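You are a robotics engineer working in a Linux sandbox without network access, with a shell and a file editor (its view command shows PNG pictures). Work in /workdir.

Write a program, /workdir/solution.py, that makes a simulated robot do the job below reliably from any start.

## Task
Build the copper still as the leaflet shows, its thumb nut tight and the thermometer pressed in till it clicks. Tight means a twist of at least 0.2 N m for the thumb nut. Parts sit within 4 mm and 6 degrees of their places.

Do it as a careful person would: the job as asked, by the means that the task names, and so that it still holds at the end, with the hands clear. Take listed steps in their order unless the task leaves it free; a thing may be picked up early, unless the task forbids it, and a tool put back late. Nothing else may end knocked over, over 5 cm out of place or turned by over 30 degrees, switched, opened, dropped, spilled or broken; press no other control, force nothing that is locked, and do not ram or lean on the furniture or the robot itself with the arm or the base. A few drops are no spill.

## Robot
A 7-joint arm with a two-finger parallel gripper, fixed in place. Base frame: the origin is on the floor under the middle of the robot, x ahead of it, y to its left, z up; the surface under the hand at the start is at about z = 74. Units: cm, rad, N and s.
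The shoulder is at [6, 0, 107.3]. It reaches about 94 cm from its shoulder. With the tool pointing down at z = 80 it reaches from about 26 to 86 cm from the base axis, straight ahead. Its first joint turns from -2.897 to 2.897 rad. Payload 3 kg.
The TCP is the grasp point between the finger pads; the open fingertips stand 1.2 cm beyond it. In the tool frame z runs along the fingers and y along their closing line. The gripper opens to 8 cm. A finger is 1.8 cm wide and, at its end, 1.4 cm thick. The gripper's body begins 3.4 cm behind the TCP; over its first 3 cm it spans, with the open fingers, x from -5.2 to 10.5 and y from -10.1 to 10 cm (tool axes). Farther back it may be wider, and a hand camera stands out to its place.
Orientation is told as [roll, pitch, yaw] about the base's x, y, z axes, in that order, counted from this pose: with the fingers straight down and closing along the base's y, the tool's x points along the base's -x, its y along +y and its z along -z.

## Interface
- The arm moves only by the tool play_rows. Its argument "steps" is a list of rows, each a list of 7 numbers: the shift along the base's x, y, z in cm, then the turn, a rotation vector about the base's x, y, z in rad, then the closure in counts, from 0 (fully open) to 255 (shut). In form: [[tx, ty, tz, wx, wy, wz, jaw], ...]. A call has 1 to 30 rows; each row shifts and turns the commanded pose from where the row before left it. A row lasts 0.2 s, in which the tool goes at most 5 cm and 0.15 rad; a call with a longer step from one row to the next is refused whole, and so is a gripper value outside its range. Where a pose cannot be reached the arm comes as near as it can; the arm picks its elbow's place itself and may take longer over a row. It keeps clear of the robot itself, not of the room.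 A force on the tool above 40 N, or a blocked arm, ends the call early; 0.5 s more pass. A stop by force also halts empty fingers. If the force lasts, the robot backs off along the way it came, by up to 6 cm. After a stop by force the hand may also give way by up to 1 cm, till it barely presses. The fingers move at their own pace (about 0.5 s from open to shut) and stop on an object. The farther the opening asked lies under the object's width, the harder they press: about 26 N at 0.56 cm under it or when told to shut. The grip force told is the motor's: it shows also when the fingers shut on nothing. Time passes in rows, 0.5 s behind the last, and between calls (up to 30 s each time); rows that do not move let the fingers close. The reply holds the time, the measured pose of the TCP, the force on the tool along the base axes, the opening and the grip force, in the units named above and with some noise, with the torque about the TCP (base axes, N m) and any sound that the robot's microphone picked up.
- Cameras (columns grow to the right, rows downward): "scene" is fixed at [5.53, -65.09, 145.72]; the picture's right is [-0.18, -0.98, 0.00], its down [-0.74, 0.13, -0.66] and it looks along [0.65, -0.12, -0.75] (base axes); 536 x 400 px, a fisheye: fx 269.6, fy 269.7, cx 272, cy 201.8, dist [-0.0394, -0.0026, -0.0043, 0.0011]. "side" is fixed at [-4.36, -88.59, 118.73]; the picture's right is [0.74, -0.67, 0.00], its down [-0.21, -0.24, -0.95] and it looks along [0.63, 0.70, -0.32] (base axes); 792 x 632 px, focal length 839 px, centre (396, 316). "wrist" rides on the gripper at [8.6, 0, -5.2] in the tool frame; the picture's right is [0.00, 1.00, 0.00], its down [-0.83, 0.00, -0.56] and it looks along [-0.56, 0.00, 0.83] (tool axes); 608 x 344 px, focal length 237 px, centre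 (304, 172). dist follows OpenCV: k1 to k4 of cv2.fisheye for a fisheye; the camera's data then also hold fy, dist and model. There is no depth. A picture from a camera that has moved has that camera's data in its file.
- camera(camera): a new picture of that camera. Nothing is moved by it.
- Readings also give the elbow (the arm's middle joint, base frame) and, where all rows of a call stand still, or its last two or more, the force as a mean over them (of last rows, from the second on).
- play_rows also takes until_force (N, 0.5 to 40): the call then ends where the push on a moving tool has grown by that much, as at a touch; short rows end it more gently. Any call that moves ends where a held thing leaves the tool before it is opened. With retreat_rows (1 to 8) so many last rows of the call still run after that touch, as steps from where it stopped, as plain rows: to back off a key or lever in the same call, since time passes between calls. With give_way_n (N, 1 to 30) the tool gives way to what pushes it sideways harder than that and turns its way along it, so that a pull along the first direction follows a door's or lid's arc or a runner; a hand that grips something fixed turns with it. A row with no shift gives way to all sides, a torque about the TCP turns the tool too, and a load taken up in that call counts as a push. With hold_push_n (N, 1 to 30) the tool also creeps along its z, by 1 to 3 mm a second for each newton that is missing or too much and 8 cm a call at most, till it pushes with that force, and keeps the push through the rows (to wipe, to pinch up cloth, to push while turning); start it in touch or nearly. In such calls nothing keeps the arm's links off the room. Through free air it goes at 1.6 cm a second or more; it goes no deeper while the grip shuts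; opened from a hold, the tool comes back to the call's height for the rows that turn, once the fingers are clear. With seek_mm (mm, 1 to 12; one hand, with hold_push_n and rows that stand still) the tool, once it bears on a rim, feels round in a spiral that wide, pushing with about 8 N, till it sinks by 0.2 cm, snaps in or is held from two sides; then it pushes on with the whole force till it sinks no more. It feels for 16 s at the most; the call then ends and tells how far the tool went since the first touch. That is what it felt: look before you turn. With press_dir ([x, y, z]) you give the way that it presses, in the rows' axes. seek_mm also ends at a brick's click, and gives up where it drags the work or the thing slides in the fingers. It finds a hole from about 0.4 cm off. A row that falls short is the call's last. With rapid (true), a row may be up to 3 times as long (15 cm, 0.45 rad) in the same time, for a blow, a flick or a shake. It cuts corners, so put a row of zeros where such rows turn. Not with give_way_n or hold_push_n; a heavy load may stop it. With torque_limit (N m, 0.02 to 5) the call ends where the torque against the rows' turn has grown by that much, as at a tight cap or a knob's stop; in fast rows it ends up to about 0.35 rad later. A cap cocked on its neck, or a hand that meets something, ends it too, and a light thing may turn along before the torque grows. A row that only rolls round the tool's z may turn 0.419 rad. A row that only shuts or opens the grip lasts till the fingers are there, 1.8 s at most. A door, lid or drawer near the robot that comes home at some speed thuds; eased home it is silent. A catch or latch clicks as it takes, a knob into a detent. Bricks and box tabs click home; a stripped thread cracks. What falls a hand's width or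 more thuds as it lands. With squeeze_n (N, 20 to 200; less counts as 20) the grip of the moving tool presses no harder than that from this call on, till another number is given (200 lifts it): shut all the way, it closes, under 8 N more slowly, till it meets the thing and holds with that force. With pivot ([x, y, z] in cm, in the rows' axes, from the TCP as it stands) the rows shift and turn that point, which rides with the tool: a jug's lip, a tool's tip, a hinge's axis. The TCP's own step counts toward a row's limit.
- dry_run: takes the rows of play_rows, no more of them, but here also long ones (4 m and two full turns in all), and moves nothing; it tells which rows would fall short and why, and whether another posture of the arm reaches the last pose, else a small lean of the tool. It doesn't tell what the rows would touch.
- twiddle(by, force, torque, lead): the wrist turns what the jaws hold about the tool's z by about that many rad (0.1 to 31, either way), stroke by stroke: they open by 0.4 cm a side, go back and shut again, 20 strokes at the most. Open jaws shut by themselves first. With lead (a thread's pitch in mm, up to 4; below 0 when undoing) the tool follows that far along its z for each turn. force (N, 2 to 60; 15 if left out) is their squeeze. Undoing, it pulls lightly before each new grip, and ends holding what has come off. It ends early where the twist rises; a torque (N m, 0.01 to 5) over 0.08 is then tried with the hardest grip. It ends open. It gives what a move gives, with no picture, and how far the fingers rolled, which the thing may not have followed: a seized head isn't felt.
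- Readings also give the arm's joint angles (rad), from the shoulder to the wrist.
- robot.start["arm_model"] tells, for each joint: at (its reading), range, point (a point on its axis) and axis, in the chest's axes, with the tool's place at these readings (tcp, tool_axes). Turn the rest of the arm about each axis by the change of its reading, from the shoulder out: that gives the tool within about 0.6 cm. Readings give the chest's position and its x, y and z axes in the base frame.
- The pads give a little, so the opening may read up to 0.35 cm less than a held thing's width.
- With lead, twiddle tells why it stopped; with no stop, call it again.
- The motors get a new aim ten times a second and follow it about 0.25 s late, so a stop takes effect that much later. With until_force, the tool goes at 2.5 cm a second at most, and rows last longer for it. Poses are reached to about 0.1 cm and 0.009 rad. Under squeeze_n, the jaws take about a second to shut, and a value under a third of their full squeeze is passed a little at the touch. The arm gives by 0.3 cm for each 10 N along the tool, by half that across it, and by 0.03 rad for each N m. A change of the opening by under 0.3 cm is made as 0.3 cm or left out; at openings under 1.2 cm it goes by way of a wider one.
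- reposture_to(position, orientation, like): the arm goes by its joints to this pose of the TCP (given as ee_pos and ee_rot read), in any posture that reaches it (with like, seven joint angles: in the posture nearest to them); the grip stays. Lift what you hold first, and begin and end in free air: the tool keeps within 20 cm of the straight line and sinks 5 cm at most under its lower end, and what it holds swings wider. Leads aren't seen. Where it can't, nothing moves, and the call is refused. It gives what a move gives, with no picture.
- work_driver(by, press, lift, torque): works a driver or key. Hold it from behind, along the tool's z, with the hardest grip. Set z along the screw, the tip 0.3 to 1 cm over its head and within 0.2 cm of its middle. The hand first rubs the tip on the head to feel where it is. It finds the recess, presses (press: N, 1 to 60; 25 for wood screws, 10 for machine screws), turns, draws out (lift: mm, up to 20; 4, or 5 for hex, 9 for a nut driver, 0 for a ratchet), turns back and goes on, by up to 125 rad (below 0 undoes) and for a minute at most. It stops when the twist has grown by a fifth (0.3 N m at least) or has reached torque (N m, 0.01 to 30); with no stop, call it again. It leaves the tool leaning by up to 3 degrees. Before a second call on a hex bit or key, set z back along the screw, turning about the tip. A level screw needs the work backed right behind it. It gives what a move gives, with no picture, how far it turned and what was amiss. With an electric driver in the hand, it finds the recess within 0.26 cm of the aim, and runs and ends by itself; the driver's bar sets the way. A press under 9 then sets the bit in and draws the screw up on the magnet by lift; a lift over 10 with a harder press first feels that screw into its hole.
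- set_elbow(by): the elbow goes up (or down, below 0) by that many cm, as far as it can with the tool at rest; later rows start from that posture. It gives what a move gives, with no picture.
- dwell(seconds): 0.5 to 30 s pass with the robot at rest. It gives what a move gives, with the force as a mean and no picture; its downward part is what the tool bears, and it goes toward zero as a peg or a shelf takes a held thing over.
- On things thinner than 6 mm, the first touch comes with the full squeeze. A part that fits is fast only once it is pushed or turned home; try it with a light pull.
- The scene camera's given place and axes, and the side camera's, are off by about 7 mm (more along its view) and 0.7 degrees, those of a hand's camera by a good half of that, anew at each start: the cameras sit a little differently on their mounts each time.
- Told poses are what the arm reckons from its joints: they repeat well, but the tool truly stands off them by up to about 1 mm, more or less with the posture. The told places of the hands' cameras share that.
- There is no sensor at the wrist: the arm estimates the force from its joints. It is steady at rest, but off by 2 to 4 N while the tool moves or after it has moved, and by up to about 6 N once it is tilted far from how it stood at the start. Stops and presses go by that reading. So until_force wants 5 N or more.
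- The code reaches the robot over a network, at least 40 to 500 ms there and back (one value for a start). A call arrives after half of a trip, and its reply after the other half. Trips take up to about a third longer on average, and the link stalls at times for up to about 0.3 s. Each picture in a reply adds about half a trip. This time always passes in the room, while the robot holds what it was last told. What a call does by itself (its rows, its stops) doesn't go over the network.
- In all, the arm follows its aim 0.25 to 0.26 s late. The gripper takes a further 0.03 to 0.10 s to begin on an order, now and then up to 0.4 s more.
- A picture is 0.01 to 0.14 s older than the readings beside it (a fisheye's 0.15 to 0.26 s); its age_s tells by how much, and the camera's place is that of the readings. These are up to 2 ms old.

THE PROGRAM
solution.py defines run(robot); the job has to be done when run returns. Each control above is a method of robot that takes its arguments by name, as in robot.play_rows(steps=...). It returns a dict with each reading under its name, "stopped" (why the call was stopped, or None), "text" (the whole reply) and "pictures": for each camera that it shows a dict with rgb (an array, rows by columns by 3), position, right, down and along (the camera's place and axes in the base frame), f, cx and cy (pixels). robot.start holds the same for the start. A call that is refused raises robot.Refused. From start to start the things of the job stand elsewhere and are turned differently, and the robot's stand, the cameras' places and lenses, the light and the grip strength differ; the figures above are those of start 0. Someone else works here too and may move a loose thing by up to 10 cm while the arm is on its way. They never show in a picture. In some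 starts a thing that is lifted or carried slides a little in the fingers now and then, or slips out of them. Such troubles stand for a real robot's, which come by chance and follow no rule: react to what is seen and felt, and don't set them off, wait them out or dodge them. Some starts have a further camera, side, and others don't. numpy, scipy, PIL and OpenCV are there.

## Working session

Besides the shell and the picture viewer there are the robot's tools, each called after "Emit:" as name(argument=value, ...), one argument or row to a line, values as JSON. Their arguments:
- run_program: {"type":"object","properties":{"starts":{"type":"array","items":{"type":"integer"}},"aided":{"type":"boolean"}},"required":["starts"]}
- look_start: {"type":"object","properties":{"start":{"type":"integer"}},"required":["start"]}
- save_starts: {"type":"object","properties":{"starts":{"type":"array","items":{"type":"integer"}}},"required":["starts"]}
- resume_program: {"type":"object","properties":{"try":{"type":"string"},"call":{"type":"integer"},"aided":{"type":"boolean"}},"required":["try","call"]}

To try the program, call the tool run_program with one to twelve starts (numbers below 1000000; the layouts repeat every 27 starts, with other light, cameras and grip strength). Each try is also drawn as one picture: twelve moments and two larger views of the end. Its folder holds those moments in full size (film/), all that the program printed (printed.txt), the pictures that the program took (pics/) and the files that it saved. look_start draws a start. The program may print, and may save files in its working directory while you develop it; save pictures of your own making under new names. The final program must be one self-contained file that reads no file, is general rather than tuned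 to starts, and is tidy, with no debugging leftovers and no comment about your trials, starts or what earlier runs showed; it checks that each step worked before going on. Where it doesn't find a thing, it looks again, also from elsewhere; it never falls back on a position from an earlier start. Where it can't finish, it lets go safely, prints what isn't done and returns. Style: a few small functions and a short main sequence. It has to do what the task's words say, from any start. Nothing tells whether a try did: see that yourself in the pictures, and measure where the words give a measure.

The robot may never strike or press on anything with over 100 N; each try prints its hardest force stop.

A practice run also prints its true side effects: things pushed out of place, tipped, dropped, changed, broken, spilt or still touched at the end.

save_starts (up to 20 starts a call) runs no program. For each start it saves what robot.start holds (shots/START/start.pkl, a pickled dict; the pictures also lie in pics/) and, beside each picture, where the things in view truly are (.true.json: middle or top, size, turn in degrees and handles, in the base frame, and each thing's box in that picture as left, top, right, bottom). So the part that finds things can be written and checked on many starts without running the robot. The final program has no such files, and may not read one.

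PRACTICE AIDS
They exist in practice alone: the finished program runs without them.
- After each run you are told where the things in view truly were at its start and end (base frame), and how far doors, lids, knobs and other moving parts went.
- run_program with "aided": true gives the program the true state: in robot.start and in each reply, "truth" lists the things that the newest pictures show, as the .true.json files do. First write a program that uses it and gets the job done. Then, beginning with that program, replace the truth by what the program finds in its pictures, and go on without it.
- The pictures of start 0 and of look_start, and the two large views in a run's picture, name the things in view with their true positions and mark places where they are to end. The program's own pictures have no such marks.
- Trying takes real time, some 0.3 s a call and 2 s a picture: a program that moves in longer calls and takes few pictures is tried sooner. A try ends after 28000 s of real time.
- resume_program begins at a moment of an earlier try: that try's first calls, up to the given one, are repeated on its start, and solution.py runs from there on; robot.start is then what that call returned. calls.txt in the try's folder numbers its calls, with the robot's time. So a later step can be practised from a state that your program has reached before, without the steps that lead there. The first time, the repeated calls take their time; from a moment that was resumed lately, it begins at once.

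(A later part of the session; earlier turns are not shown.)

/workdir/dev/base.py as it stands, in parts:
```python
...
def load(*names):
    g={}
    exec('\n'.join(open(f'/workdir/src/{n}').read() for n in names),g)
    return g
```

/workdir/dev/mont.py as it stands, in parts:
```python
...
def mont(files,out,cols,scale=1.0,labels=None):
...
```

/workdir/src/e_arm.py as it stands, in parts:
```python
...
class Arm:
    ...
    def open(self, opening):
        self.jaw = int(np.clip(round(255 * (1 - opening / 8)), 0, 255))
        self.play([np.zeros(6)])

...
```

```bash
cd /workdir && for f in base.py mk.py truth.py spy.py x1.py x2.py x3.py show.py view0.py sfit.py t_plan.py calbase2.py; do echo "#### $f"; cat dev/$f; done; ls runs; ls shots | tr '\n' ' '; ls runs/014_start0 shots/0
```

```text
#### base.py
import sys,pickle,glob
sys.path.insert(0,'/workdir/dev')
from mont import mont
def load(*names):
    g={}
    exec('\n'.join(open(f'/workdir/src/{n}').read() for n in names),g)
    return g
#### mk.py
import sys
sys.path.insert(0,'/workdir/dev')
def mk(files,extra=''):
    open('/workdir/solution.py','w').write(''.join(open('/workdir/'+f).read() for f in files)+'\n'+extra)
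def mkx(s,main):
    import t_plan
    P=t_plan.layout(s)
    mk(['src/a_geom.py','src/b_kit.py','src/d_plan.py','src/e_arm.py','dev/truth.py','dev/spy.py','dev/x1.py'],'P0='+repr({k:v.round(4).tolist() for k,v in P.items()})+'\n'+main)
#### truth.py
NAMES={'still base':'base','parts board':'board','spirit burner':'burner','stove ring':'stove','boiler pot':'pot','seal ring':'seal','herb column':'column','lavender basket':'basket','onion head':'head','receiver bottle':'bottle','cooler bracket':'bracket','thumb nut':'nut','cooler jacket':'jacket','cooling coil':'coil','swan neck':'neck','thermometer':'thermometer'}
def tpose(t):
    return pose([*t['centre'][:2],t['foot_top_z'][0]],[0,0,np.radians(t['yaw'])])
def tplaces(T):
    P={NAMES[t['name']]:tpose(t) for t in T if t['name'] in NAMES}
    if 'base' in P: P['leaflet']=P['base']@pose([-42.5,27,0.3],[np.radians(60),0,0])
    return P
#### spy.py
import pickle as _pickle, time as _time
class Spy:
    def __init__(s,robot):
        s._r=robot; s.start=robot.start; s.Refused=robot.Refused; s.log=[('start',{},robot.start)]
    def __getattr__(s,name):
        f=getattr(s._r,name)
        def call(**kw):
            r=f(**kw); s.log.append((name,kw,r))
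            if r.get('stopped') and 'until_force' not in kw and 'torque_limit' not in kw: print('  [call',len(s.log)-1,name,'stopped:',r['stopped'],']')
            return r
        return call
#### x1.py
import pickle
LOG=[];TR={}
np.set_printoptions(precision=2,suppress=True,linewidth=200)
def shot(A,tag,**kw):
    r=A.robot.camera(camera='wrist');T={NAMES.get(t['name'],t['name']):t for t in r.get('truth',[])};TR.update(T)
    LOG.append(dict(tag=tag,cam=r['pictures']['wrist'],tool=A.tool.copy(),w=A.width,truth=T,**kw))
    return T
def go(A,goal,P,load=None):
    path=route(A.tool,goal,A.width,P,load)
    if path is None: raise Trouble('no route')
    ok=A.follow(path[1:])
    if not ok or A.miss(goal)>0.5: print('  go',ok,A.miss(goal),A.reply['text'][-200:])
    A.settle(goal)
def brief(t): return t and (t['centre'],t['foot_top_z'],t['yaw'],t['tilt'])
def pick(A,n,P):
    goal=seat_of(n,P)
    c,G,a,b=plan(n,goal,P)
    sh=KIT[n].shape
    A.open(opening_for(n))
    up=max(sh.bounds[1,2]+3-G[2,3],0)+1.2
    go(A,shifted(a@G,up*UP),P)
    T=shot(A,('above',n))
    if n in T and np.linalg.norm(tpose(T[n])[:3,3]-P[n][:3,3])>0.3:
        print('  moved',n,brief(T[n])); P[n]=tpose(T[n]); return pick(A,n,P)
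    A.move(a@G,1.0);A.settle(a@G)
    A.open(0); A.play([np.zeros(6)])
    L=inverse(A.tool)@a
    print(n,'cost %.1f'%c,'w',A.width,A.reply['finger_force'],'q',np.array(A.reply['joint angles'])-Posture(A.tool[None]).joints[0])
    shot(A,('grasp',n),load=L)
    A.move(shifted(A.tool,4*UP),1.0)
    return L,b
def place(A,n,P,L,b,extra=0.6):
    seat=b@inverse(L);d=KIT[n].depth
    go(A,shifted(seat,(d+1.5)*UP),without(P,n),(n,L))
    T=shot(A,('hover',n),load=L)
    if n in T:
        e=tpose(T[n])[:3,3]-(A.tool@L)[:3,3]
        print('  hover err',e,T[n]['tilt'],A.width,A.reply['contact_force'])
    ok=A.move(shifted(seat,0.8*UP),0.5,until_force=7) and A.move(shifted(seat,-extra*UP),0.12,until_force=6)
    print('  stop',not ok,'dz',(A.tool@L)[:3,3]-b[:3,3],A.reply['contact_force'],A.reply['text'].split('joint angles')[0][-90:].replace('\n','|'))
    return seat
def release(A,n,P,b):
    A.open(opening_for(n,0.45))
    A.move(shifted(A.tool,6*UP),1.5)
    T=shot(A,('after',n))
    print('  after',brief(T.get(n)),'model',b[:3,3])
    P[n]=b.copy()
    if n in T: P[n][2,3]=T[n]['foot_top_z'][0]
def run(robot):
    robot=Spy(robot);A=Arm(robot);P={k:np.array(v) for k,v in P0.items()}
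    try:
        main(A,P)
    finally:
        pickle.dump((LOG,P),open('log.pkl','wb'))
#### x2.py
def survey(A):
    b,r=polar(A.tool)[:2]
    A.move(shifted(A.tool,(113-A.tool[2,3])*UP))
    A.repose(from_polar(b,40,112,0,0,0.15))
    T=shot(A,('first',''))
    for d in (-0.6,-1.2,0.6):
        if 'base' in TR: break
        A.follow(arch(A.tool,from_polar(b+d,40,112,0,0,0.15),112)); shot(A,('first',''))
    n=wrapped(np.radians(TR['base']['yaw']+90))
    for r,pitch,ds in ((34,0.2,(0.66,0,-0.66)),(58,0.1,(-0.55,0,0.55))):
        for d in ds:
            A.follow(arch(A.tool,from_polar(n+d,r,110,0,0,pitch),110)); shot(A,('survey',''))
    c=np.array(TR['base']['centre']); az=np.arctan2(c[1],c[0]-6); r=np.hypot(c[1],c[0]-6)
    for v in [(r,93,-1.5),(r,93,-0.1),(r,93,1.3),(r,93,2.8),(r-10,93,0,0,-0.3),(r+8,95,0,0,0.45)]:
        A.follow(arch(A.tool,from_polar(az,*v),93)); A.play([np.zeros(6)]); shot(A,('cal',''))
def tidy(A):
    q=A.reply['joint angles']
    if abs(q[2])>0.8:
        print('  repose',q); A.move(shifted(A.tool,max(113-A.tool[2,3],0)*UP)); A.repose(A.tool)
def roll(A,by,step,**kw):
    n=int(np.ceil(abs(by)/step)); z=A.tool[:3,2]
    return A.play([np.r_[0,0,0,z*by/n]]*n,**kw)
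def whereis(A,n):
    r=A.robot.camera(camera='scene');T={NAMES.get(t['name'],t['name']):t for t in r.get('truth',[])}
    T.update(shot(A,('lost',n)))
    return brief(T.get(n))
def main(A,P):
    survey(A)
    P.clear();P.update(tplaces(TR.values()))
    for n in STEPS:
        if n=='nut': P[n]=P[n]; continue
        tidy(A)
        for k in range(3):
            goal=seat_of(n,P)
            c,G,a,b=plan(n,goal,P)
            if G is None: print(n,'no plan'); return
            A.open(opening_for(n))
            go(A,shifted(a@G,(max(KIT[n].shape.bounds[1,2]+3-G[2,3],0)+1.2)*UP),P)
            T=shot(A,('above',n))
            moved=[m for m in T if m in P and m in STEPS and np.linalg.norm(tpose(T[m])[:3,3]-P[m][:3,3])>0.6]
            for m in moved: print('  at',n,'moved',m,P[m][:3,3],brief(T[m])); P[m]=tpose(T[m])
            if n not in T: print('  not seen',n,whereis(A,n))
            if n not in moved: break
        ok=A.move(a@G,1.0);A.settle(a@G)
        A.open(0); A.play([np.zeros(6)])
        L=inverse(A.tool)@a; w=A.width
        T=shot(A,('grasp',n),load=L)
        if abs(w-KIT[n].width)>0.4: print(n,'width',w,ok,brief(T.get(n)),P[n][:3,3]); return
        z0=A.tool[:3,3].copy()
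        ok=A.move(shifted(A.tool,4*UP),1.0)
        seat=b@inverse(L);d=KIT[n].depth;hover=shifted(seat,(d+1.5)*UP)
        if ok:
            path=route(A.tool,hover,A.width,without(P,n),(n,L))
            if path is None: print(n,'no route'); return
            ok=A.follow(path[1:])
        if not ok or A.width<w-0.3:
            print(n,'CARRY',A.reply['stopped'],A.reply.get('heard'),'w',w,A.width,'from',z0,'at',A.tool[:3,3],'to',hover[:3,3]); A.play([np.zeros(6)]*8); print('   ',A.reply.get('heard'),whereis(A,n)); return
        A.settle(hover)
        T=shot(A,('hover',n),load=L)
        e=np.array(T[n]['centre'])-carry(A.tool@L,KIT[n].shape.middle)
        if np.abs(e).max()>0.22 or T[n]['tilt']>2: print(n,'SLID',e@A.tool[:3,:3],T[n]['tilt'],w,A.width,'lean',np.degrees(np.arccos(-G[2,2])).round())
        if T[n]['tilt']>6: return
        if np.abs(e).max()>0.15: seat=shifted(seat,-e); A.settle(shifted(seat,(d+1.5)*UP))
        ok=A.move(shifted(seat,0.8*UP),0.5,until_force=7) and A.move(shifted(seat,-0.4*UP),0.12,until_force=6)
        dz=A.tool[2,3]-seat[2,3]
        if abs(dz)>0.2: print(n,'dz %.2f'%dz,A.reply['stopped'][:30])
        if dz>0.8 and n!='thermometer': return
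        A.open(opening_for(n,0.45)); A.move(shifted(A.tool,6*UP),1.5)
        T=shot(A,('after',n)); P[n]=b.copy()
        if n in T and np.abs(tpose(T[n])[:3,3]-b[:3,3]).max()>0.25: print(n,'after',tpose(T[n])[:3,3]-b[:3,3],T[n]['tilt'])
        if n=='bracket': print('to bracket ok'); return
#### x3.py
def main(A,P):
    survey(A)
    P.clear();P.update(tplaces(TR.values()))
    for n in ['burner']*4+['column','basket','head','pot','burner','bottle','coil','column','basket','head','pot']:
        tidy(A)
        for k in range(3):
            c,G,a,b=plan(n,P[n],P)
            if G is None: break
            A.open(opening_for(n))
            go(A,shifted(a@G,(max(KIT[n].shape.bounds[1,2]+3-G[2,3],0)+1.2)*UP),P)
            T=shot(A,('above',n))
            moved=[m for m in T if m in P and m in STEPS and np.linalg.norm(tpose(T[m])[:3,3]-P[m][:3,3])>0.3]
            for m in moved: P[m]=tpose(T[m])
            if n not in moved: break
        if G is None or T[n]['tilt']>5: continue
        ok=A.move(a@G,1.0);A.settle(a@G)
        A.open(0); A.play([np.zeros(6)])
        L=inverse(A.tool)@a; w=A.width; t0=A.reply['clock'];home=A.tool.copy();out=[]
        r=polar(home);far=from_polar(r[0]-0.3,min(r[1],60),100,*r[3:])
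        for leg,goal in enumerate([shifted(home,1*UP),shifted(home,2.5*UP),shifted(home,5*UP),shifted(home,9*UP),shifted(home,15*UP),far,shifted(home,15*UP),shifted(home,2*UP)]):
            ok=A.move(goal,2.5)
            if not ok or A.width<w-0.3:
                t=A.reply['clock']-t0;A.play([np.zeros(6)]*8);print(n,'DROP leg',leg,'t %.1f'%t,'h %.1f'%(A.tool[2,3]-home[2,3]),whereis(A,n),a[:2,3]);ok=False;P[n]=tpose(TR[n]);break
            if leg in(1,4,7):
                T=shot(A,('held',n),load=L);e=(np.array(T[n]['centre'])-carry(A.tool@L,KIT[n].shape.middle))@A.tool[:3,:3]
                if np.abs(e).max()>0.2 or T[n]['tilt']>2: out.append((leg,e.round(1).tolist(),T[n]['tilt']))
        if ok:
            print(n,'ok',out)
            A.move(shifted(home,-0.2*UP),0.2,until_force=6);A.open(opening_for(n));A.move(shifted(A.tool,6*UP))
#### show.py
from base import *
import cv2,numpy as np
L=pickle.load(open(sys.argv[1]+'/log.pkl','rb'))[0]
want=sys.argv[2].split(',');tags=sys.argv[3].split(',')
sel=[l for l in L if l['tag'][1] in want and l['tag'][0] in tags]
mont([np.ascontiguousarray(l['cam']['rgb'][::-1,::-1,::-1]) for l in sel],'dev/v/m.png',int(sys.argv[4]),float(sys.argv[5]),[' '.join(l['tag']) for l in sel])
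#### view0.py
class View:
    def __init__(s,pic):
        s.rgb=pic['rgb']; s.f=pic['f']; s.c=np.array([pic['cx'],pic['cy']],float)
        s.told=pose(pic['position'],Rotation.from_matrix(np.column_stack([pic['right'],pic['down'],pic['along']])).as_matrix())
        s.im=cv2.GaussianBlur(s.rgb.astype(np.float32),(0,0),0.5)
        s.mount=np.zeros(6)
    def cam(s,m=None):
        m=s.mount if m is None else m
        return s.told@pose(m[:3],m[3:6])
    def project(s,P,cam=None):
        cam=s.cam() if cam is None else cam
        L=(P-cam[:3,3])@cam[:3,:3]
        return s.c-0.5+s.f*L[...,:2]/np.maximum(L[...,2:],0.5)
    def sample(s,im,px):
        return cv2.remap(im,px[...,0].astype(np.float32),px[...,1].astype(np.float32),cv2.INTER_CUBIC,borderMode=cv2.BORDER_REPLICATE)
    def match(s,px,n,reach):
        t=np.arange(-reach-1,reach+1.01,0.25)
        side=n[:,::-1]*[1,-1]
        prof=sum(s.sample(s.im,px[:,None]+t[:,None]*n[:,None]+k*side[:,None]) for k in(-1,0,1))/3
        g=np.linalg.norm(prof[:,4:]-prof[:,:-4],axis=-1); t=t[2:-2]
        lev=prof[:,2:-2].mean(-1)
        pk=(g[:,1:-1]>g[:,:-2])&(g[:,1:-1]>=g[:,2:])
        st=g[:,1:-1]/(lev[:,1:-1]+30)
        sc=pk*np.minimum(st,0.6)*np.exp(-0.5*(t[1:-1]/(0.6*reach))**2)
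        k=sc.argmax(1);i=np.arange(len(k))
        a,b,c=g[i,k],g[i,k+1],g[i,k+2]
        off=t[k+1]+0.125*(a-c)/np.minimum(a-2*b+c,-1e-6)
        return np.clip(off,-reach-1,reach+1),pk[i,k]*st[i,k]
def hand(w):
    return Shape(*[Block('',*np.sort(np.array(b)*[1,sg,1],0)) for sg in(1,-1) for b in([[-1.1,w/2-0.25,-1.3],[1.1,w/2+1.7,1.45]],[[-1.2,w/2,-5],[1.3,w/2+2.9,-0.5]])])
MOUNT=pose([8.63,0,-5.28],Rotation.from_matrix(np.array([[0,1,0],[-0.8272,0,-0.5619],[-0.5619,0,0.8272]]).T).as_matrix())
def visible(v,shape,F,others=(),w=8.0):
    cam=v.cam(); P,T=shape.edges(carry(inverse(F),cam[:3,3]))
    W=carry(F,P); px=v.project(W,cam)
    ok=(px>3).all(1)&(px<[604,340]).all(1)&((W-cam[:3,3])@cam[:3,2]>3)
    for sh,G in [*others,(hand(w),v.told@inverse(MOUNT))]:
        Gi=inverse(G); ok&=~sh.hides(carry(Gi,W),carry(Gi,cam[:3,3]),0.1 if sh.solids[0].colour=='' else -0.02)
    d=v.project(W+0.01*T@F[:3,:3].T,cam)-px
    ok&=np.linalg.norm(d,axis=1)>0.01*0.3*v.f/np.linalg.norm(W-cam[:3,3],axis=1)
    return P[ok],px[ok],unit(d[ok])[:,::-1]*[1,-1]
def overlay(v,items,Z=4,size=None,others=(),w=8.0,centre=None,flip=True):
    px=np.vstack([visible(v,sh,F,others,w)[1] for sh,F in items])
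    if len(px)==0: return np.zeros((10,10,3),np.uint8)
    c=(px.min(0)+px.max(0))/2 if centre is None else centre
    if size is None: size=600
    Z=Z or size/((px.max(0)-px.min(0)).max()+16)
    sg=-1 if flip else 1
    M=np.array([[sg*Z,0,size/2-sg*Z*c[0]],[0,sg*Z,size/2-sg*Z*c[1]]])
    g=(255*(v.rgb/255.)**0.8).astype(np.uint8)
    im=cv2.warpAffine(np.ascontiguousarray(g[:,:,::-1]),M,(size,size),flags=cv2.INTER_CUBIC)
    for p in px@M[:,:2].T+M[:,2]: cv2.circle(im,(int(p[0]*16),int(p[1]*16)),16,(0,255,0),-1,cv2.LINE_AA,4)
    return im
#### sfit.py
from base import *
globals().update(load('a_geom.py','../dev/view0.py'))
from scipy.spatial import cKDTree
np.set_printoptions(precision=3,suppress=True,linewidth=200)
def raw(shape,eye,sp):
    found=[e for s in shape.solids for e in s.edges(eye,sp)]
    for *c,r in shape.rims:
        a=along([0],[2*np.pi],min(0.4,sp/r))[:,0]; found.append((c+r*heading(a),heading(a+np.pi/2)))
    return [np.vstack(c) for c in zip(*found)]
def sfit(mk,p,sig,groups,reaches=(8,5,3,2,1.5),msig=0,psig=(0,0,0,0,0,0),verbose=True):
    """groups: list of dict(views,F,mount,others). shape parameters p shared, prior sig"""
    p0=np.array(p,float);p=p0.copy();sig=np.broadcast_to(sig,p.shape).astype(float);n=len(p)
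    psig=np.array(psig,float); ms=np.array([.5,.5,.7,.01,.01,.01])*msig
    for g in groups: g['d']=np.zeros(6); g.setdefault('F0',g['F'].copy())
    def Fof(g,d): return shifted(turned(g['F0'],d[3:]),d[:3])
    for reach in reaches:
        S=mk(p);h=0.02
        Sp=[mk(p+h*np.eye(n)[i]) if sig[i]>0 else None for i in range(n)]
        N=n+12*len(groups);H=np.zeros((N,N));b=np.zeros(N);allr=[]
        for gi,g in enumerate(groups):
            F=g['F']=Fof(g,g['d'])
            for v in g['views']:
                v.mount=g['mount']
                P,px,nr=visible(v,S,F,g.get('others',()),getattr(v,'w',8.0))
                if len(P)<5: continue
                off,st=v.match(px,nr,reach)
                J=np.zeros((len(P),N));eye=carry(inverse(F),v.cam()[:3,3])
                Q0,T0=raw(S,eye,0.03);k0=cKDTree(Q0).query(P)[1]
                for i in range(n):
                    if Sp[i] is None: continue
                    Q,T=raw(Sp[i],eye,0.03);dd,k=cKDTree(Q).query(P)
                    D=Q[k]-P;D-=T[k]*np.sum(D*T[k],1)[:,None]
                    D0=Q0[k0]-P;D0-=T0[k0]*np.sum(D0*T0[k0],1)[:,None]
                    J[:,i]=np.sum((v.project(carry(F,P+D-D0))-px)*nr,1)/h*(dd<0.06)
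                for i in range(6):
                    e=np.eye(6)[i]*1e-3
                    J[:,n+12*gi+i]=np.sum((v.project(carry(F,P),v.cam(g['mount']+e))-px)*nr,1)/1e-3
                    J[:,n+12*gi+6+i]=np.sum((v.project(carry(Fof(g,g['d']+e),P))-px)*nr,1)/1e-3
                w=np.minimum(st/0.15,1)**2/(1+(off/(0.35*reach))**2)**2/4
                H+=J.T@(J*w[:,None]);b+=J.T@(w*off);allr.append(off[st>0.1])
        x=np.r_[p-p0,np.concatenate([np.r_[g['mount'],g['d']] for g in groups])]
        sg=np.r_[sig,np.tile(np.r_[ms,psig],len(groups))];fr=sg>0
        dx=np.zeros(N);dx[fr]=np.linalg.solve(H[fr][:,fr]+np.diag(1/sg[fr]**2),b[fr]-x[fr]/sg[fr]**2)
        p=p+dx[:n]
        for gi,g in enumerate(groups):
            g['mount']=g['mount']+dx[n+12*gi:n+12*gi+6];g['d']=g['d']+dx[n+12*gi+6:n+12*gi+12];g['F']=Fof(g,g['d'])
            for v in g['views']: v.mount=g['mount']
        if verbose: print(reach,'median abs',np.median(np.abs(np.concatenate(allr))).round(3))
    return p
#### t_plan.py
from base import *
import time
globals().update(load('a_geom.py','b_kit.py','d_plan.py','../dev/truth.py'))
np.set_printoptions(precision=2,suppress=True,linewidth=200)
A=pickle.load(open('dev/allT.pkl','rb'))
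def layout(s):
    T={}
    for k in A:
        if k%27==s: T.update(A[k])
    import os
    if os.path.exists(f'runs/006_start{s}/log.pkl'): T.update(pickle.load(open(f'runs/006_start{s}/log.pkl','rb'))[1])
    P=tplaces(T.values())
    if 'board' not in P: P['board']=shifted(P['bracket']@pose([-6.5,2.4,0]),-2*UP)
    return P
if __name__=='__main__':
  print({n:len(p.shape.cloud) for n,p in KIT.items()})
  for s in map(int,sys.argv[1:]):
    P=layout(s)
    if 'base' not in P: print(s,'no base');continue
    out=[];t=time.time()
    for n in STEPS:
        g=seat_of(n,P);c,G,a,b=plan(n,g,P)
        out.append(f'{n[:4]} {c:.1f}'+('' if G is None or abs(G[2,2])>.999 else f'/{np.degrees(np.arccos(-G[2,2])):.0f}'))
        P[n]=g
    print(s,' '.join(out),round(time.time()-t,1))
#### calbase2.py
from sfit import *
from calbase import names,shape
p0=np.array([1.8,13.98,7.48,-7,-1.2,3.65,2.15,2.3,7.1,-1.2,2.2,1.75,2.8,1.0,2.7,7.0,11.2,3.8,0.28,13.2,6.3,0.25,12.3]);M=pickle.load(open('dev/mounts.pkl','rb'))
G=[]
for s in (0,1,2,6,11,13,20,23):
    L,T=pickle.load(open(f'runs/006_start{s}/log.pkl','rb'))
    b=T['still base'];F=pose([*b['centre'][:2],74],[0,0,np.radians(b['yaw'])])
    G.append(dict(views=[View(l['cam']) for l in L if l['tag']=='cal'],F=F,mount=M[s]-[0,0,.35,0,0,0],s=s))
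sig=np.full(len(p0),0.3);sig[1:3]=0
p=sfit(shape,p0,0,G,(5,4,3),1,(.05,.05,.05,0,0,.002))
p=sfit(shape,p0,sig,G,(4,4,3,3,2,2,1.5,1.5),1,(.1,.1,.1,0.002,0.002,.003))
print(dict(zip(names,p.round(3).tolist())))
for g in G: print(g['s'],g['mount'],g['d'])
pickle.dump({g['s']:g['mount'] for g in G},open('dev/mounts.pkl','wb'))
mont([overlay(v,[(shape(p),[g for g in G if v in g['views']][0]['F'])],0) for v in G[0]['views'][:3]+G[5]['views'][:1]+G[0]['views'][3:5]],'dev/v/m.png',3)
003_start0
004_start0
005_start0
006_start0
006_start1
006_start11
006_start13
006_start2
006_start20
006_start23
006_start6
007_start13
008_start13
009_start13
010_start13
011_start13
012_start13
013_start13
014_start0
014_start12
014_start14
014_start16
014_start19
014_start2
014_start21
014_start24
014_start4
014_start7
014_start8
014_start9
015_start0
015_start14
015_start19
015_start9
0 1 10 1000 1001 1002 11 12 13 14 15 16 17 18 19 2 20 21 22 23 24 25 26 27 28 29 3 30 31 32 33 4 5 54 55 56 6 7 8 9 runs/014_start0:
calls.txt
film
film.png
log.pkl
pics
printed.txt
solution.py

shots/0:
pics
start.pkl
```

View /workdir/start0/pics/000_side.png

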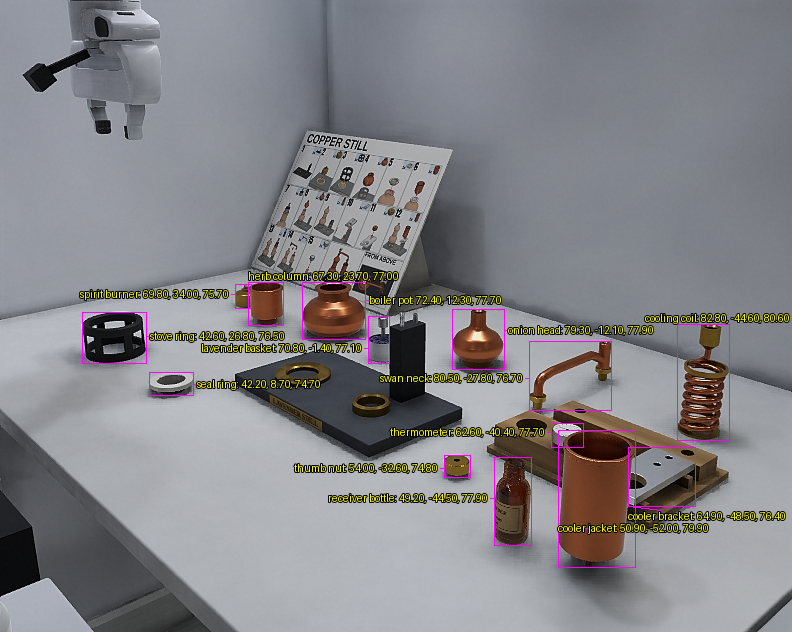

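View /workdir/start0/pics/000_wrist.png

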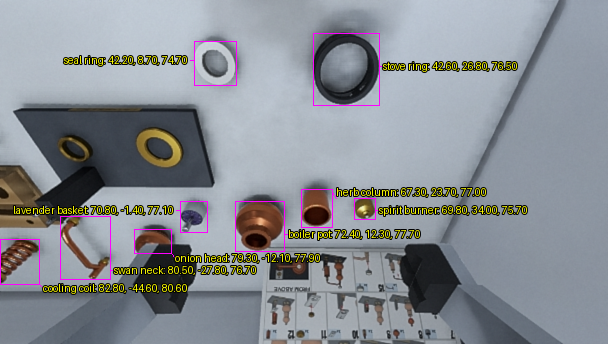

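```bash
cd /workdir && export OMP_NUM_THREADS=1 OPENBLAS_NUM_THREADS=1 && python dev/show.py runs/014_start14 "" first,survey 3 1.0 && cat dev/mont.py | head -20
```

```text
import sys,cv2,numpy as np
def mont(files,out,cols,scale=1.0,labels=None):
    ims=[cv2.imread(f) if isinstance(f,str) else f for f in files]
    ims=[cv2.resize(i,None,fx=scale,fy=scale,interpolation=cv2.INTER_CUBIC if scale>1 else cv2.INTER_AREA) for i in ims]
    h=max(i.shape[0] for i in ims);w=max(i.shape[1] for i in ims)
    rows=(len(ims)+cols-1)//cols
    M=np.zeros((rows*h,cols*w,3),np.uint8)
    for k,i in enumerate(ims):
        i=i.copy()
        l=labels[k] if labels else (files[k][-34:] if isinstance(files[k],str) else str(k))
        cv2.putText(i,l,(3,12),0,0.45,(0,255,255),1)
        M[k//cols*h:k//cols*h+i.shape[0],k%cols*w:k%cols*w+i.shape[1]]=i
    cv2.imwrite(out,M)
if __name__=='__main__':
    mont(sys.argv[4:],sys.argv[1],int(sys.argv[2]),float(sys.argv[3]))
```

View /workdir/dev/v/m.png

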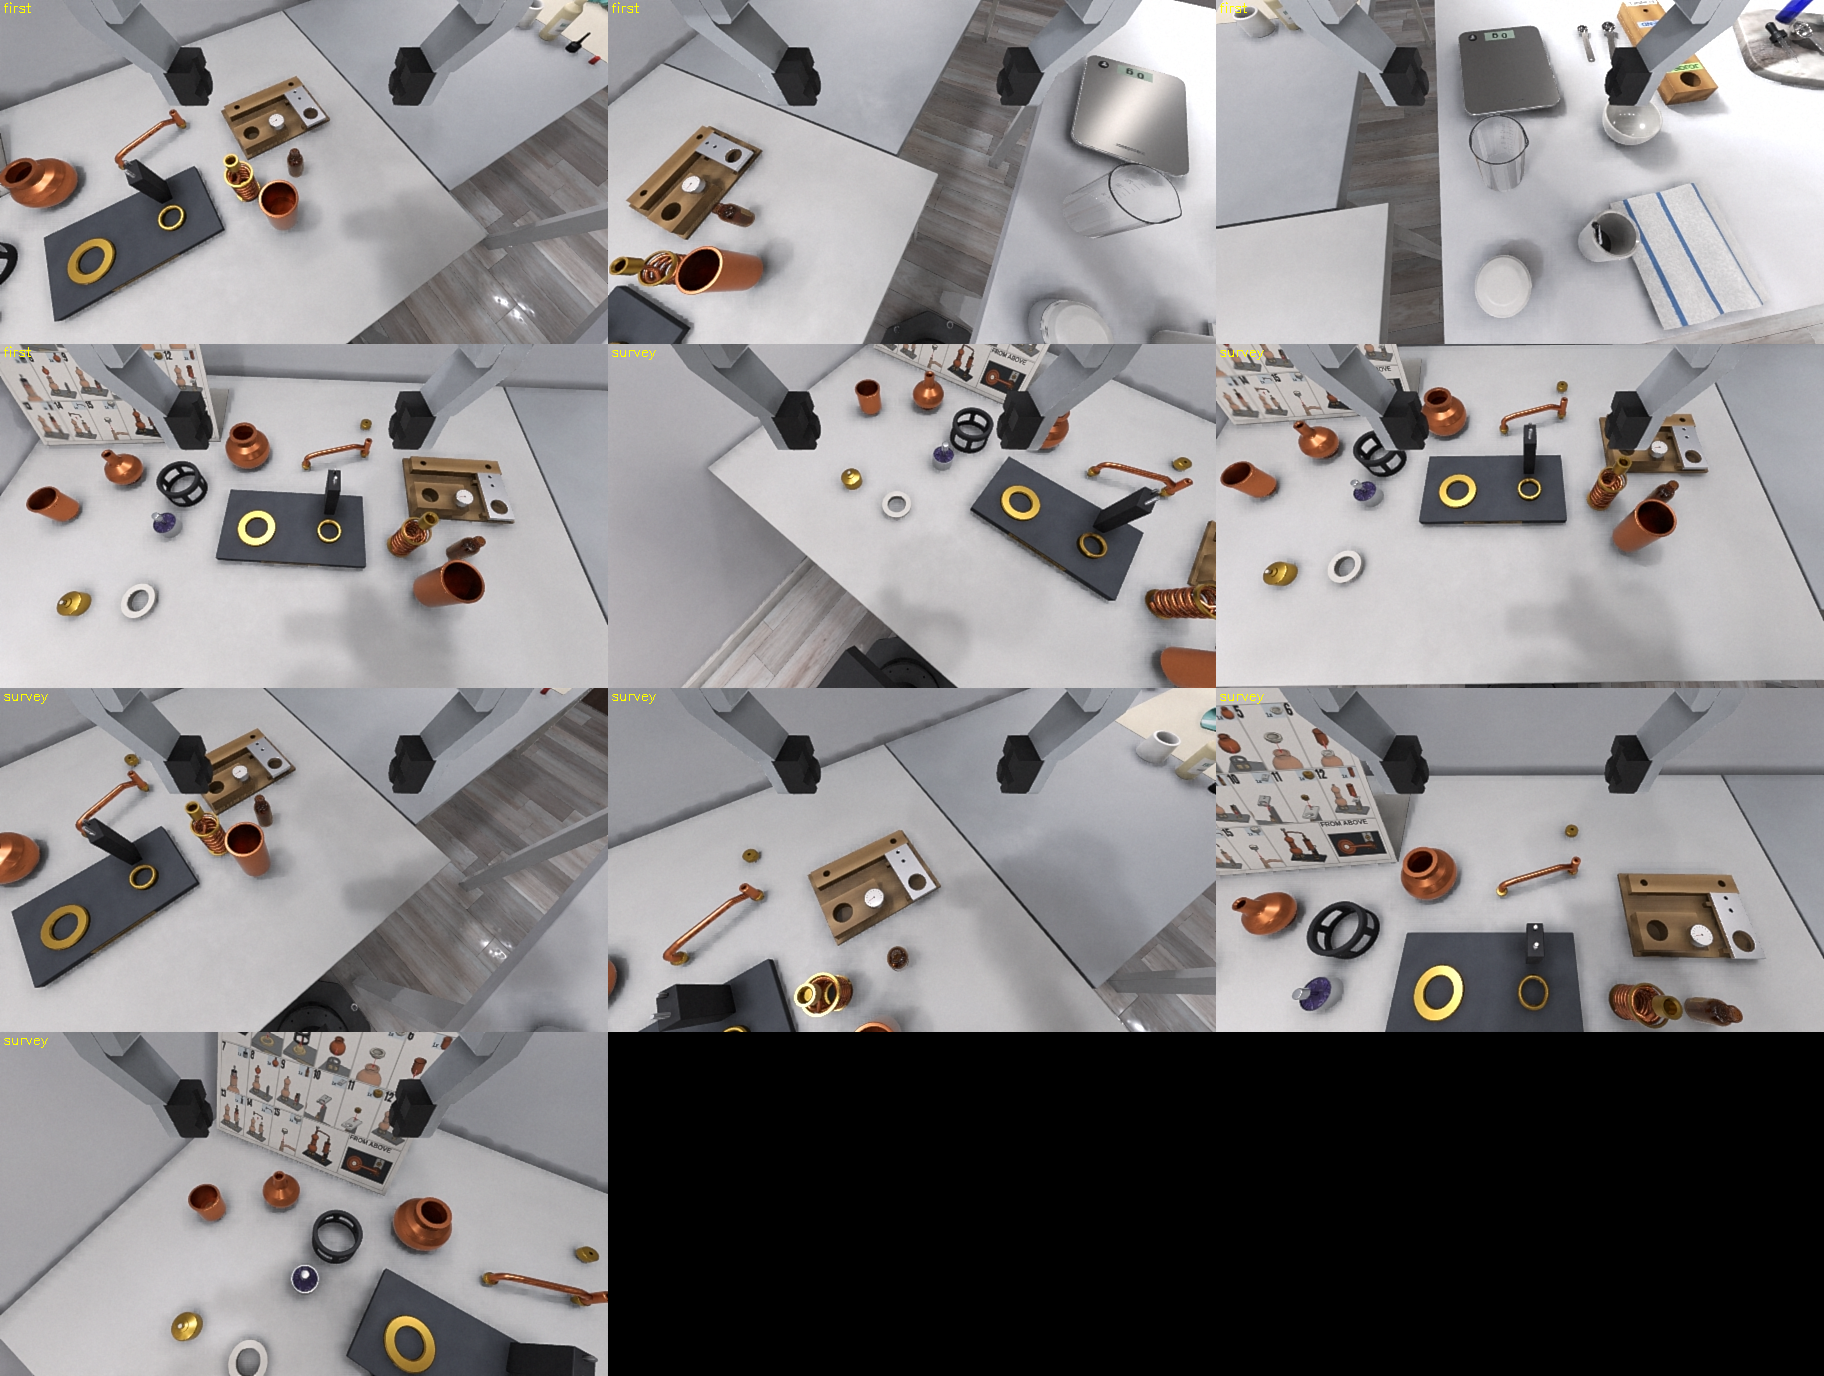

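```bash
cd /workdir && export OMP_NUM_THREADS=1 OPENBLAS_NUM_THREADS=1 && python - <<'E'
import pickle,glob
for r in ['007','011','013']:
    L=pickle.load(open(f'runs/{r}_start13/log.pkl','rb'))[0]
    print(r,[' '.join(l['tag']) for l in L])
E
cat dev/parts0.py; cat dev/rect.py
```

```text
007 ['above burner', 'grasp burner', 'hover burner', 'after burner', 'above stove', 'grasp stove', 'hover stove', 'after stove', 'above pot', 'grasp pot', 'hover pot', 'after pot', 'above seal', 'grasp seal', 'hover seal', 'after seal', 'above column', 'grasp column', 'hover column', 'after column', 'above basket', 'grasp basket', 'hover basket', 'after basket', 'above head', 'grasp head', 'hover head', 'after head', 'above bottle', 'grasp bottle', 'hover bottle', 'after bottle', 'above bracket', 'grasp bracket', 'hover bracket', 'after bracket', 'above nut', 'grasp nut', 'hover nut']
011 ['above jacket', 'grasp jacket', 'hover jacket', 'after jacket', 'above coil', 'grasp coil', 'hover coil', 'after coil', 'above neck', 'grasp neck', 'hover neck', 'after neck', 'above thermometer', 'grasp thermometer', 'hover thermometer', 'after thermometer', 'after end']
013 ['above neck', 'grasp neck', 'hover neck', 'after neck', 'above thermometer', 'grasp thermometer', 'hover thermometer', 'after thermometer', 'after end']
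from sfit import *
import re
# numbers that end in ~ are free
SRC={
'spirit burner':"Shape(Lathe('brass',[(0,0),(1.85~,0),(2.0~,0.15),(2.0~,2.1~,1),(0.8~,2.5~),(0.8~,2.75~),(0.3~,3.0~),(0.3~,3.3),(0,3.3)]))",
'stove ring':"Shape(Lathe('black',[(3.3~,4.0~),(4.25~,4.0~),(4.25~,5.0),(3.3~,4.8~)]),Lathe('black',[(3.75~,0),(4.25~,0),(4.25~,1.0~),(3.75~,1.0~)]))",
'boiler pot':"Shape(Lathe('copper',[(0,0),(3.2~,0),(4.2~,1),(4.8~,2),(5.0~,3),(4.8~,4),(4.1~,5),(3.1~,5.8),(2.4~,6.2),(2.4~,7.1),(2.85~,7.15~),(2.85~,7.5,1),(2.05~,7.5,1),(2.05,1),(0,1)]))",
'seal ring':"Shape(Lathe('white',[(1.7~,0),(2.0,0),(2.0,0.9),(2.85~,0.9~),(2.85~,1.4,1),(1.8~,1.4,1)]))",
'herb column':"Shape(Lathe('copper',[(1.4,0),(1.65,0),(1.65,1),(2.6~,1.1~),(2.6~,5.5),(2.8~,5.6~),(2.8~,5.9~),(2.4~,6.0,1),(2.3,1.4),(1.4,1.2)]))",
'lavender basket':"Shape(Lathe('purple',[(0,0),(2.2~,0),(2.2~,2.8~,1),(0,2.8)]),Lathe('steel',[(0,2.8),(0.25~,2.8),(0.25~,4.7),(0.65~,4.7~),(0.65~,6.15~),(0,6.2)]))",
'onion head':"Shape(Lathe('copper',[(0,0),(2.2~,0),(2.2~,0.9),(2.8~,1.2),(3.5~,2.1),(3.7~,2.9),(3.4~,3.8),(2.3~,4.8),(1.2~,5.6),(1.05~,6),(1.05~,7.8,1),(0.65~,7.8,1),(0.65,6),(0,6)]))",
'receiver bottle':"Shape(Lathe('amber',[(0,0),(1.5~,0),(1.6~,0.2),(1.6~,5.3~),(1.35~,5.9~),(0.85~,6.3~),(0.9~,7.9),(0,7.9)]))",
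'cooler jacket':"Shape(Lathe('copper',[(0,0),(0.35,0),(0.35,1.4),(1.6,1.4),(1.6,2.4),(2.75~,2.4~),(2.75~,11.3),(2.95~,11.4~),(2.95~,11.7~),(2.55~,11.8,1),(2.5,2.8),(0,2.8)]))",
'cooling coil':"Shape(Lathe('copper',[(0,0),(2.3~,0),(2.3~,0.4~),(2.15~,0.5),(2.15~,7.8),(0,7.8)]),Lathe('brass',[(2.1~,8.3~),(2.4~,8.3~),(2.4~,8.8~),(2.1~,8.8~)]),Lathe('brass',[(0,10.5),(0.5,10.5),(1.05~,10.9~),(1.05~,13.1,1),(0.65~,13.1,1),(0.6,11.5),(0,11.5)]))",
'thumb nut':"Shape(Lathe('brass',[(0.3,0),(0.8,0),(0.8,0.3),(1.33~,0.3~),(1.33~,1.55~,1),(0.3~,1.6,1)]))",
'thermometer':"Shape(Lathe('white',[(0,0),(0.25,0),(0.25,1.5),(1.6~,1.5~),(1.6~,3.0~,1),(0,3.0)]))",
'cooler bracket':"Shape(Block('steel',[-2.4~,-5.4~,0],[2.4~,5.4~,0.8],True),rims=[(0,-2.7~,0.8,1.7~),(0,2.3~,0.8,0.33~),(0,4.6~,0.8,0.3~)])",
'swan neck':"Shape(Lathe('brass',[(0,0),(0.5~,0),(0.55~,0.9),(1.05~,0.9~),(1.05~,1.4~),(0,1.4)],(-7,0)),Lathe('brass',[(0,0),(0.5~,0),(0.55~,0.9),(1.05~,0.9~),(1.05~,1.4~),(0,1.4)],(7,0)),Lathe('copper',[(0,1.4),(0.8~,1.4),(0.8~,5.4,1),(0.3~,5.4,1),(0.3,4),(0,4)],(-7,0)),Pipe('copper',0.55~,[(-7,0,3.5~),(-4.5,0,4.2~),(5,0,3.6~),(6.4~,0,3.1~),(7,0,2.2~),(7,0,1.4)]))",
}
def parse(src):
    p=[float(x) for x in re.findall(r'(-?[\d.]+)~',src)]
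    t=re.sub(r'-?[\d.]+~','{}',src)
    return np.array(p),(lambda q:eval(t.format(*q))),(lambda q:t.format(*[f'{x:.2f}~' for x in q]))
def tpose(t):
    F=pose([*t['centre'][:2],t['foot_top_z'][0]],[0,0,np.radians(t['yaw'])]); return F
def data(s):
    L,T=pickle.load(open(f'runs/006_start{s}/log.pkl','rb'))
    if s==0: L=L+pickle.load(open('runs/005_start0/log.pkl','rb'))
    m=pickle.load(open('dev/mounts.pkl','rb'))[s]
    V=[View(l['cam']) for l in L]
    for v,l in zip(V,L): v.mount=m; v.tag=l['tag']
    return V,T,m
if __name__=='__main__':
    V,T,m=data(0);ims=[];lab=[]
    for n in list(SRC)[int(sys.argv[1]):int(sys.argv[2])]:
        p,mk,fmt=parse(SRC[n]);F=tpose(T[n])
        vs=[v for v in V if v.tag[0]==n]
        if len(vs)<2: vs+=[sorted([v for v in V if v not in vs and len(visible(v,mk(p),F)[0])>60],key=lambda v:np.linalg.norm(v.told[:3,3]-F[:3,3]))[0]]
        for v in vs: ims.append(overlay(v,[(mk(p),F)],0,450));lab.append(n)
    mont(ims,'dev/v/m.png',4,1,lab)
from parts0 import *
def rect(v,F,o,ex,ey,xr,yr,k):
    xs=np.arange(xr[0],xr[1],1/k);ys=np.arange(yr[1],yr[0],-1/k)
    P=np.array(o)+xs[None,:,None]*np.array(ex)+ys[:,None,None]*np.array(ey)
    im=np.ascontiguousarray(np.clip(v.sample(v.rgb,v.project(carry(F,P))),0,255).astype(np.uint8)[:,:,::-1])
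    st=1 if k>20 else 5
    for x in range(int(np.ceil(xr[0]/st))*st,int(xr[1])+1,st):
        cv2.putText(im,str(x),(int((x-xr[0])*k),im.shape[0]-3),0,0.35,(0,255,255))
        for y in range(int(np.ceil(yr[0]/st))*st,int(yr[1])+1,st):
            cv2.circle(im,(int((x-xr[0])*k),int((yr[1]-y)*k)),1,(0,255,0),-1)
            cv2.putText(im,str(y),(0,int((yr[1]-y)*k)),0,0.35,(0,255,255))
    return im
if __name__=='__main__':
    ims=[];c=[]
    for s in (0,2,13,20,1,11):
        V,T,m=data(s);F=tpose(T['swan neck'])
        for v in V:
            e=carry(inverse(F),v.cam()[:3,3]);px=v.project(carry(F,[[-8,0,0],[8,0,0],[-8,0,5],[8,0,5]]))
            if (px>0).all() and (px<[608,250]).all(): c.append((abs(e[1])/np.linalg.norm(e)**2,v,F))
    c.sort(key=lambda a:-a[0])
    for _,v,F in c[:2]: ims.append(rect(v,F,[0,0,0],[1,0,0],[0,0,1],(-9,9),(-1,6.5),45))
    V,T,m=data(0);F=tpose(T['parts board'])
    v=[v for v in V if v.tag[:2]==('thermometer',62)][0]
    mont(ims,'/tmp/a.png',2)
    ims=[rect(v,F,[0,0,z],[1,0,0],[0,1,0],(-11.5,11.5),(-8.5,8.5),35) for z in(3.4,0.8)]
    mont(ims,'/tmp/b.png',2)
    V,T,m=data(20)
    ims=[rect(V[5],np.eye(4),[0,0,74],[0,-1,0],[1,0,0],(-65,-5),(70,100),13)]
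    V,T,m=data(0)
    ims+=[rect(V[5],np.eye(4),[0,0,74],[0,-1,0],[1,0,0],(-65,-5),(70,100),13)]
    mont(ims,'/tmp/c.png',2)
    I=[cv2.imread(f'/tmp/{x}.png') for x in 'abc'];W=max(i.shape[1] for i in I)
    cv2.imwrite('dev/v/m.png',np.vstack([np.pad(i,((0,0),(0,W-i.shape[1]),(0,0))) for i in I]))
```

```bash
cd /workdir && export OMP_NUM_THREADS=1 OPENBLAS_NUM_THREADS=1 && python - <<'E'
import pickle,sys,cv2,numpy as np
sys.path.insert(0,'dev')
from mont import mont
L=pickle.load(open('runs/007_start13/log.pkl','rb'))[0]+pickle.load(open('runs/011_start13/log.pkl','rb'))[0]
want=[('above','bracket'),('grasp','bracket'),('above','thermometer'),('grasp','thermometer'),('above','coil'),('grasp','coil'),('hover','coil'),('hover','thermometer'),('above','jacket')]
sel=[l for w in want for l in L if l['tag']==w]
mont([np.ascontiguousarray(l['cam']['rgb'][::-1,::-1,::-1]) for l in sel],'dev/v/m.png',3,1.0,[' '.join(l['tag']) for l in sel])
E
```

```text
(no output)
```

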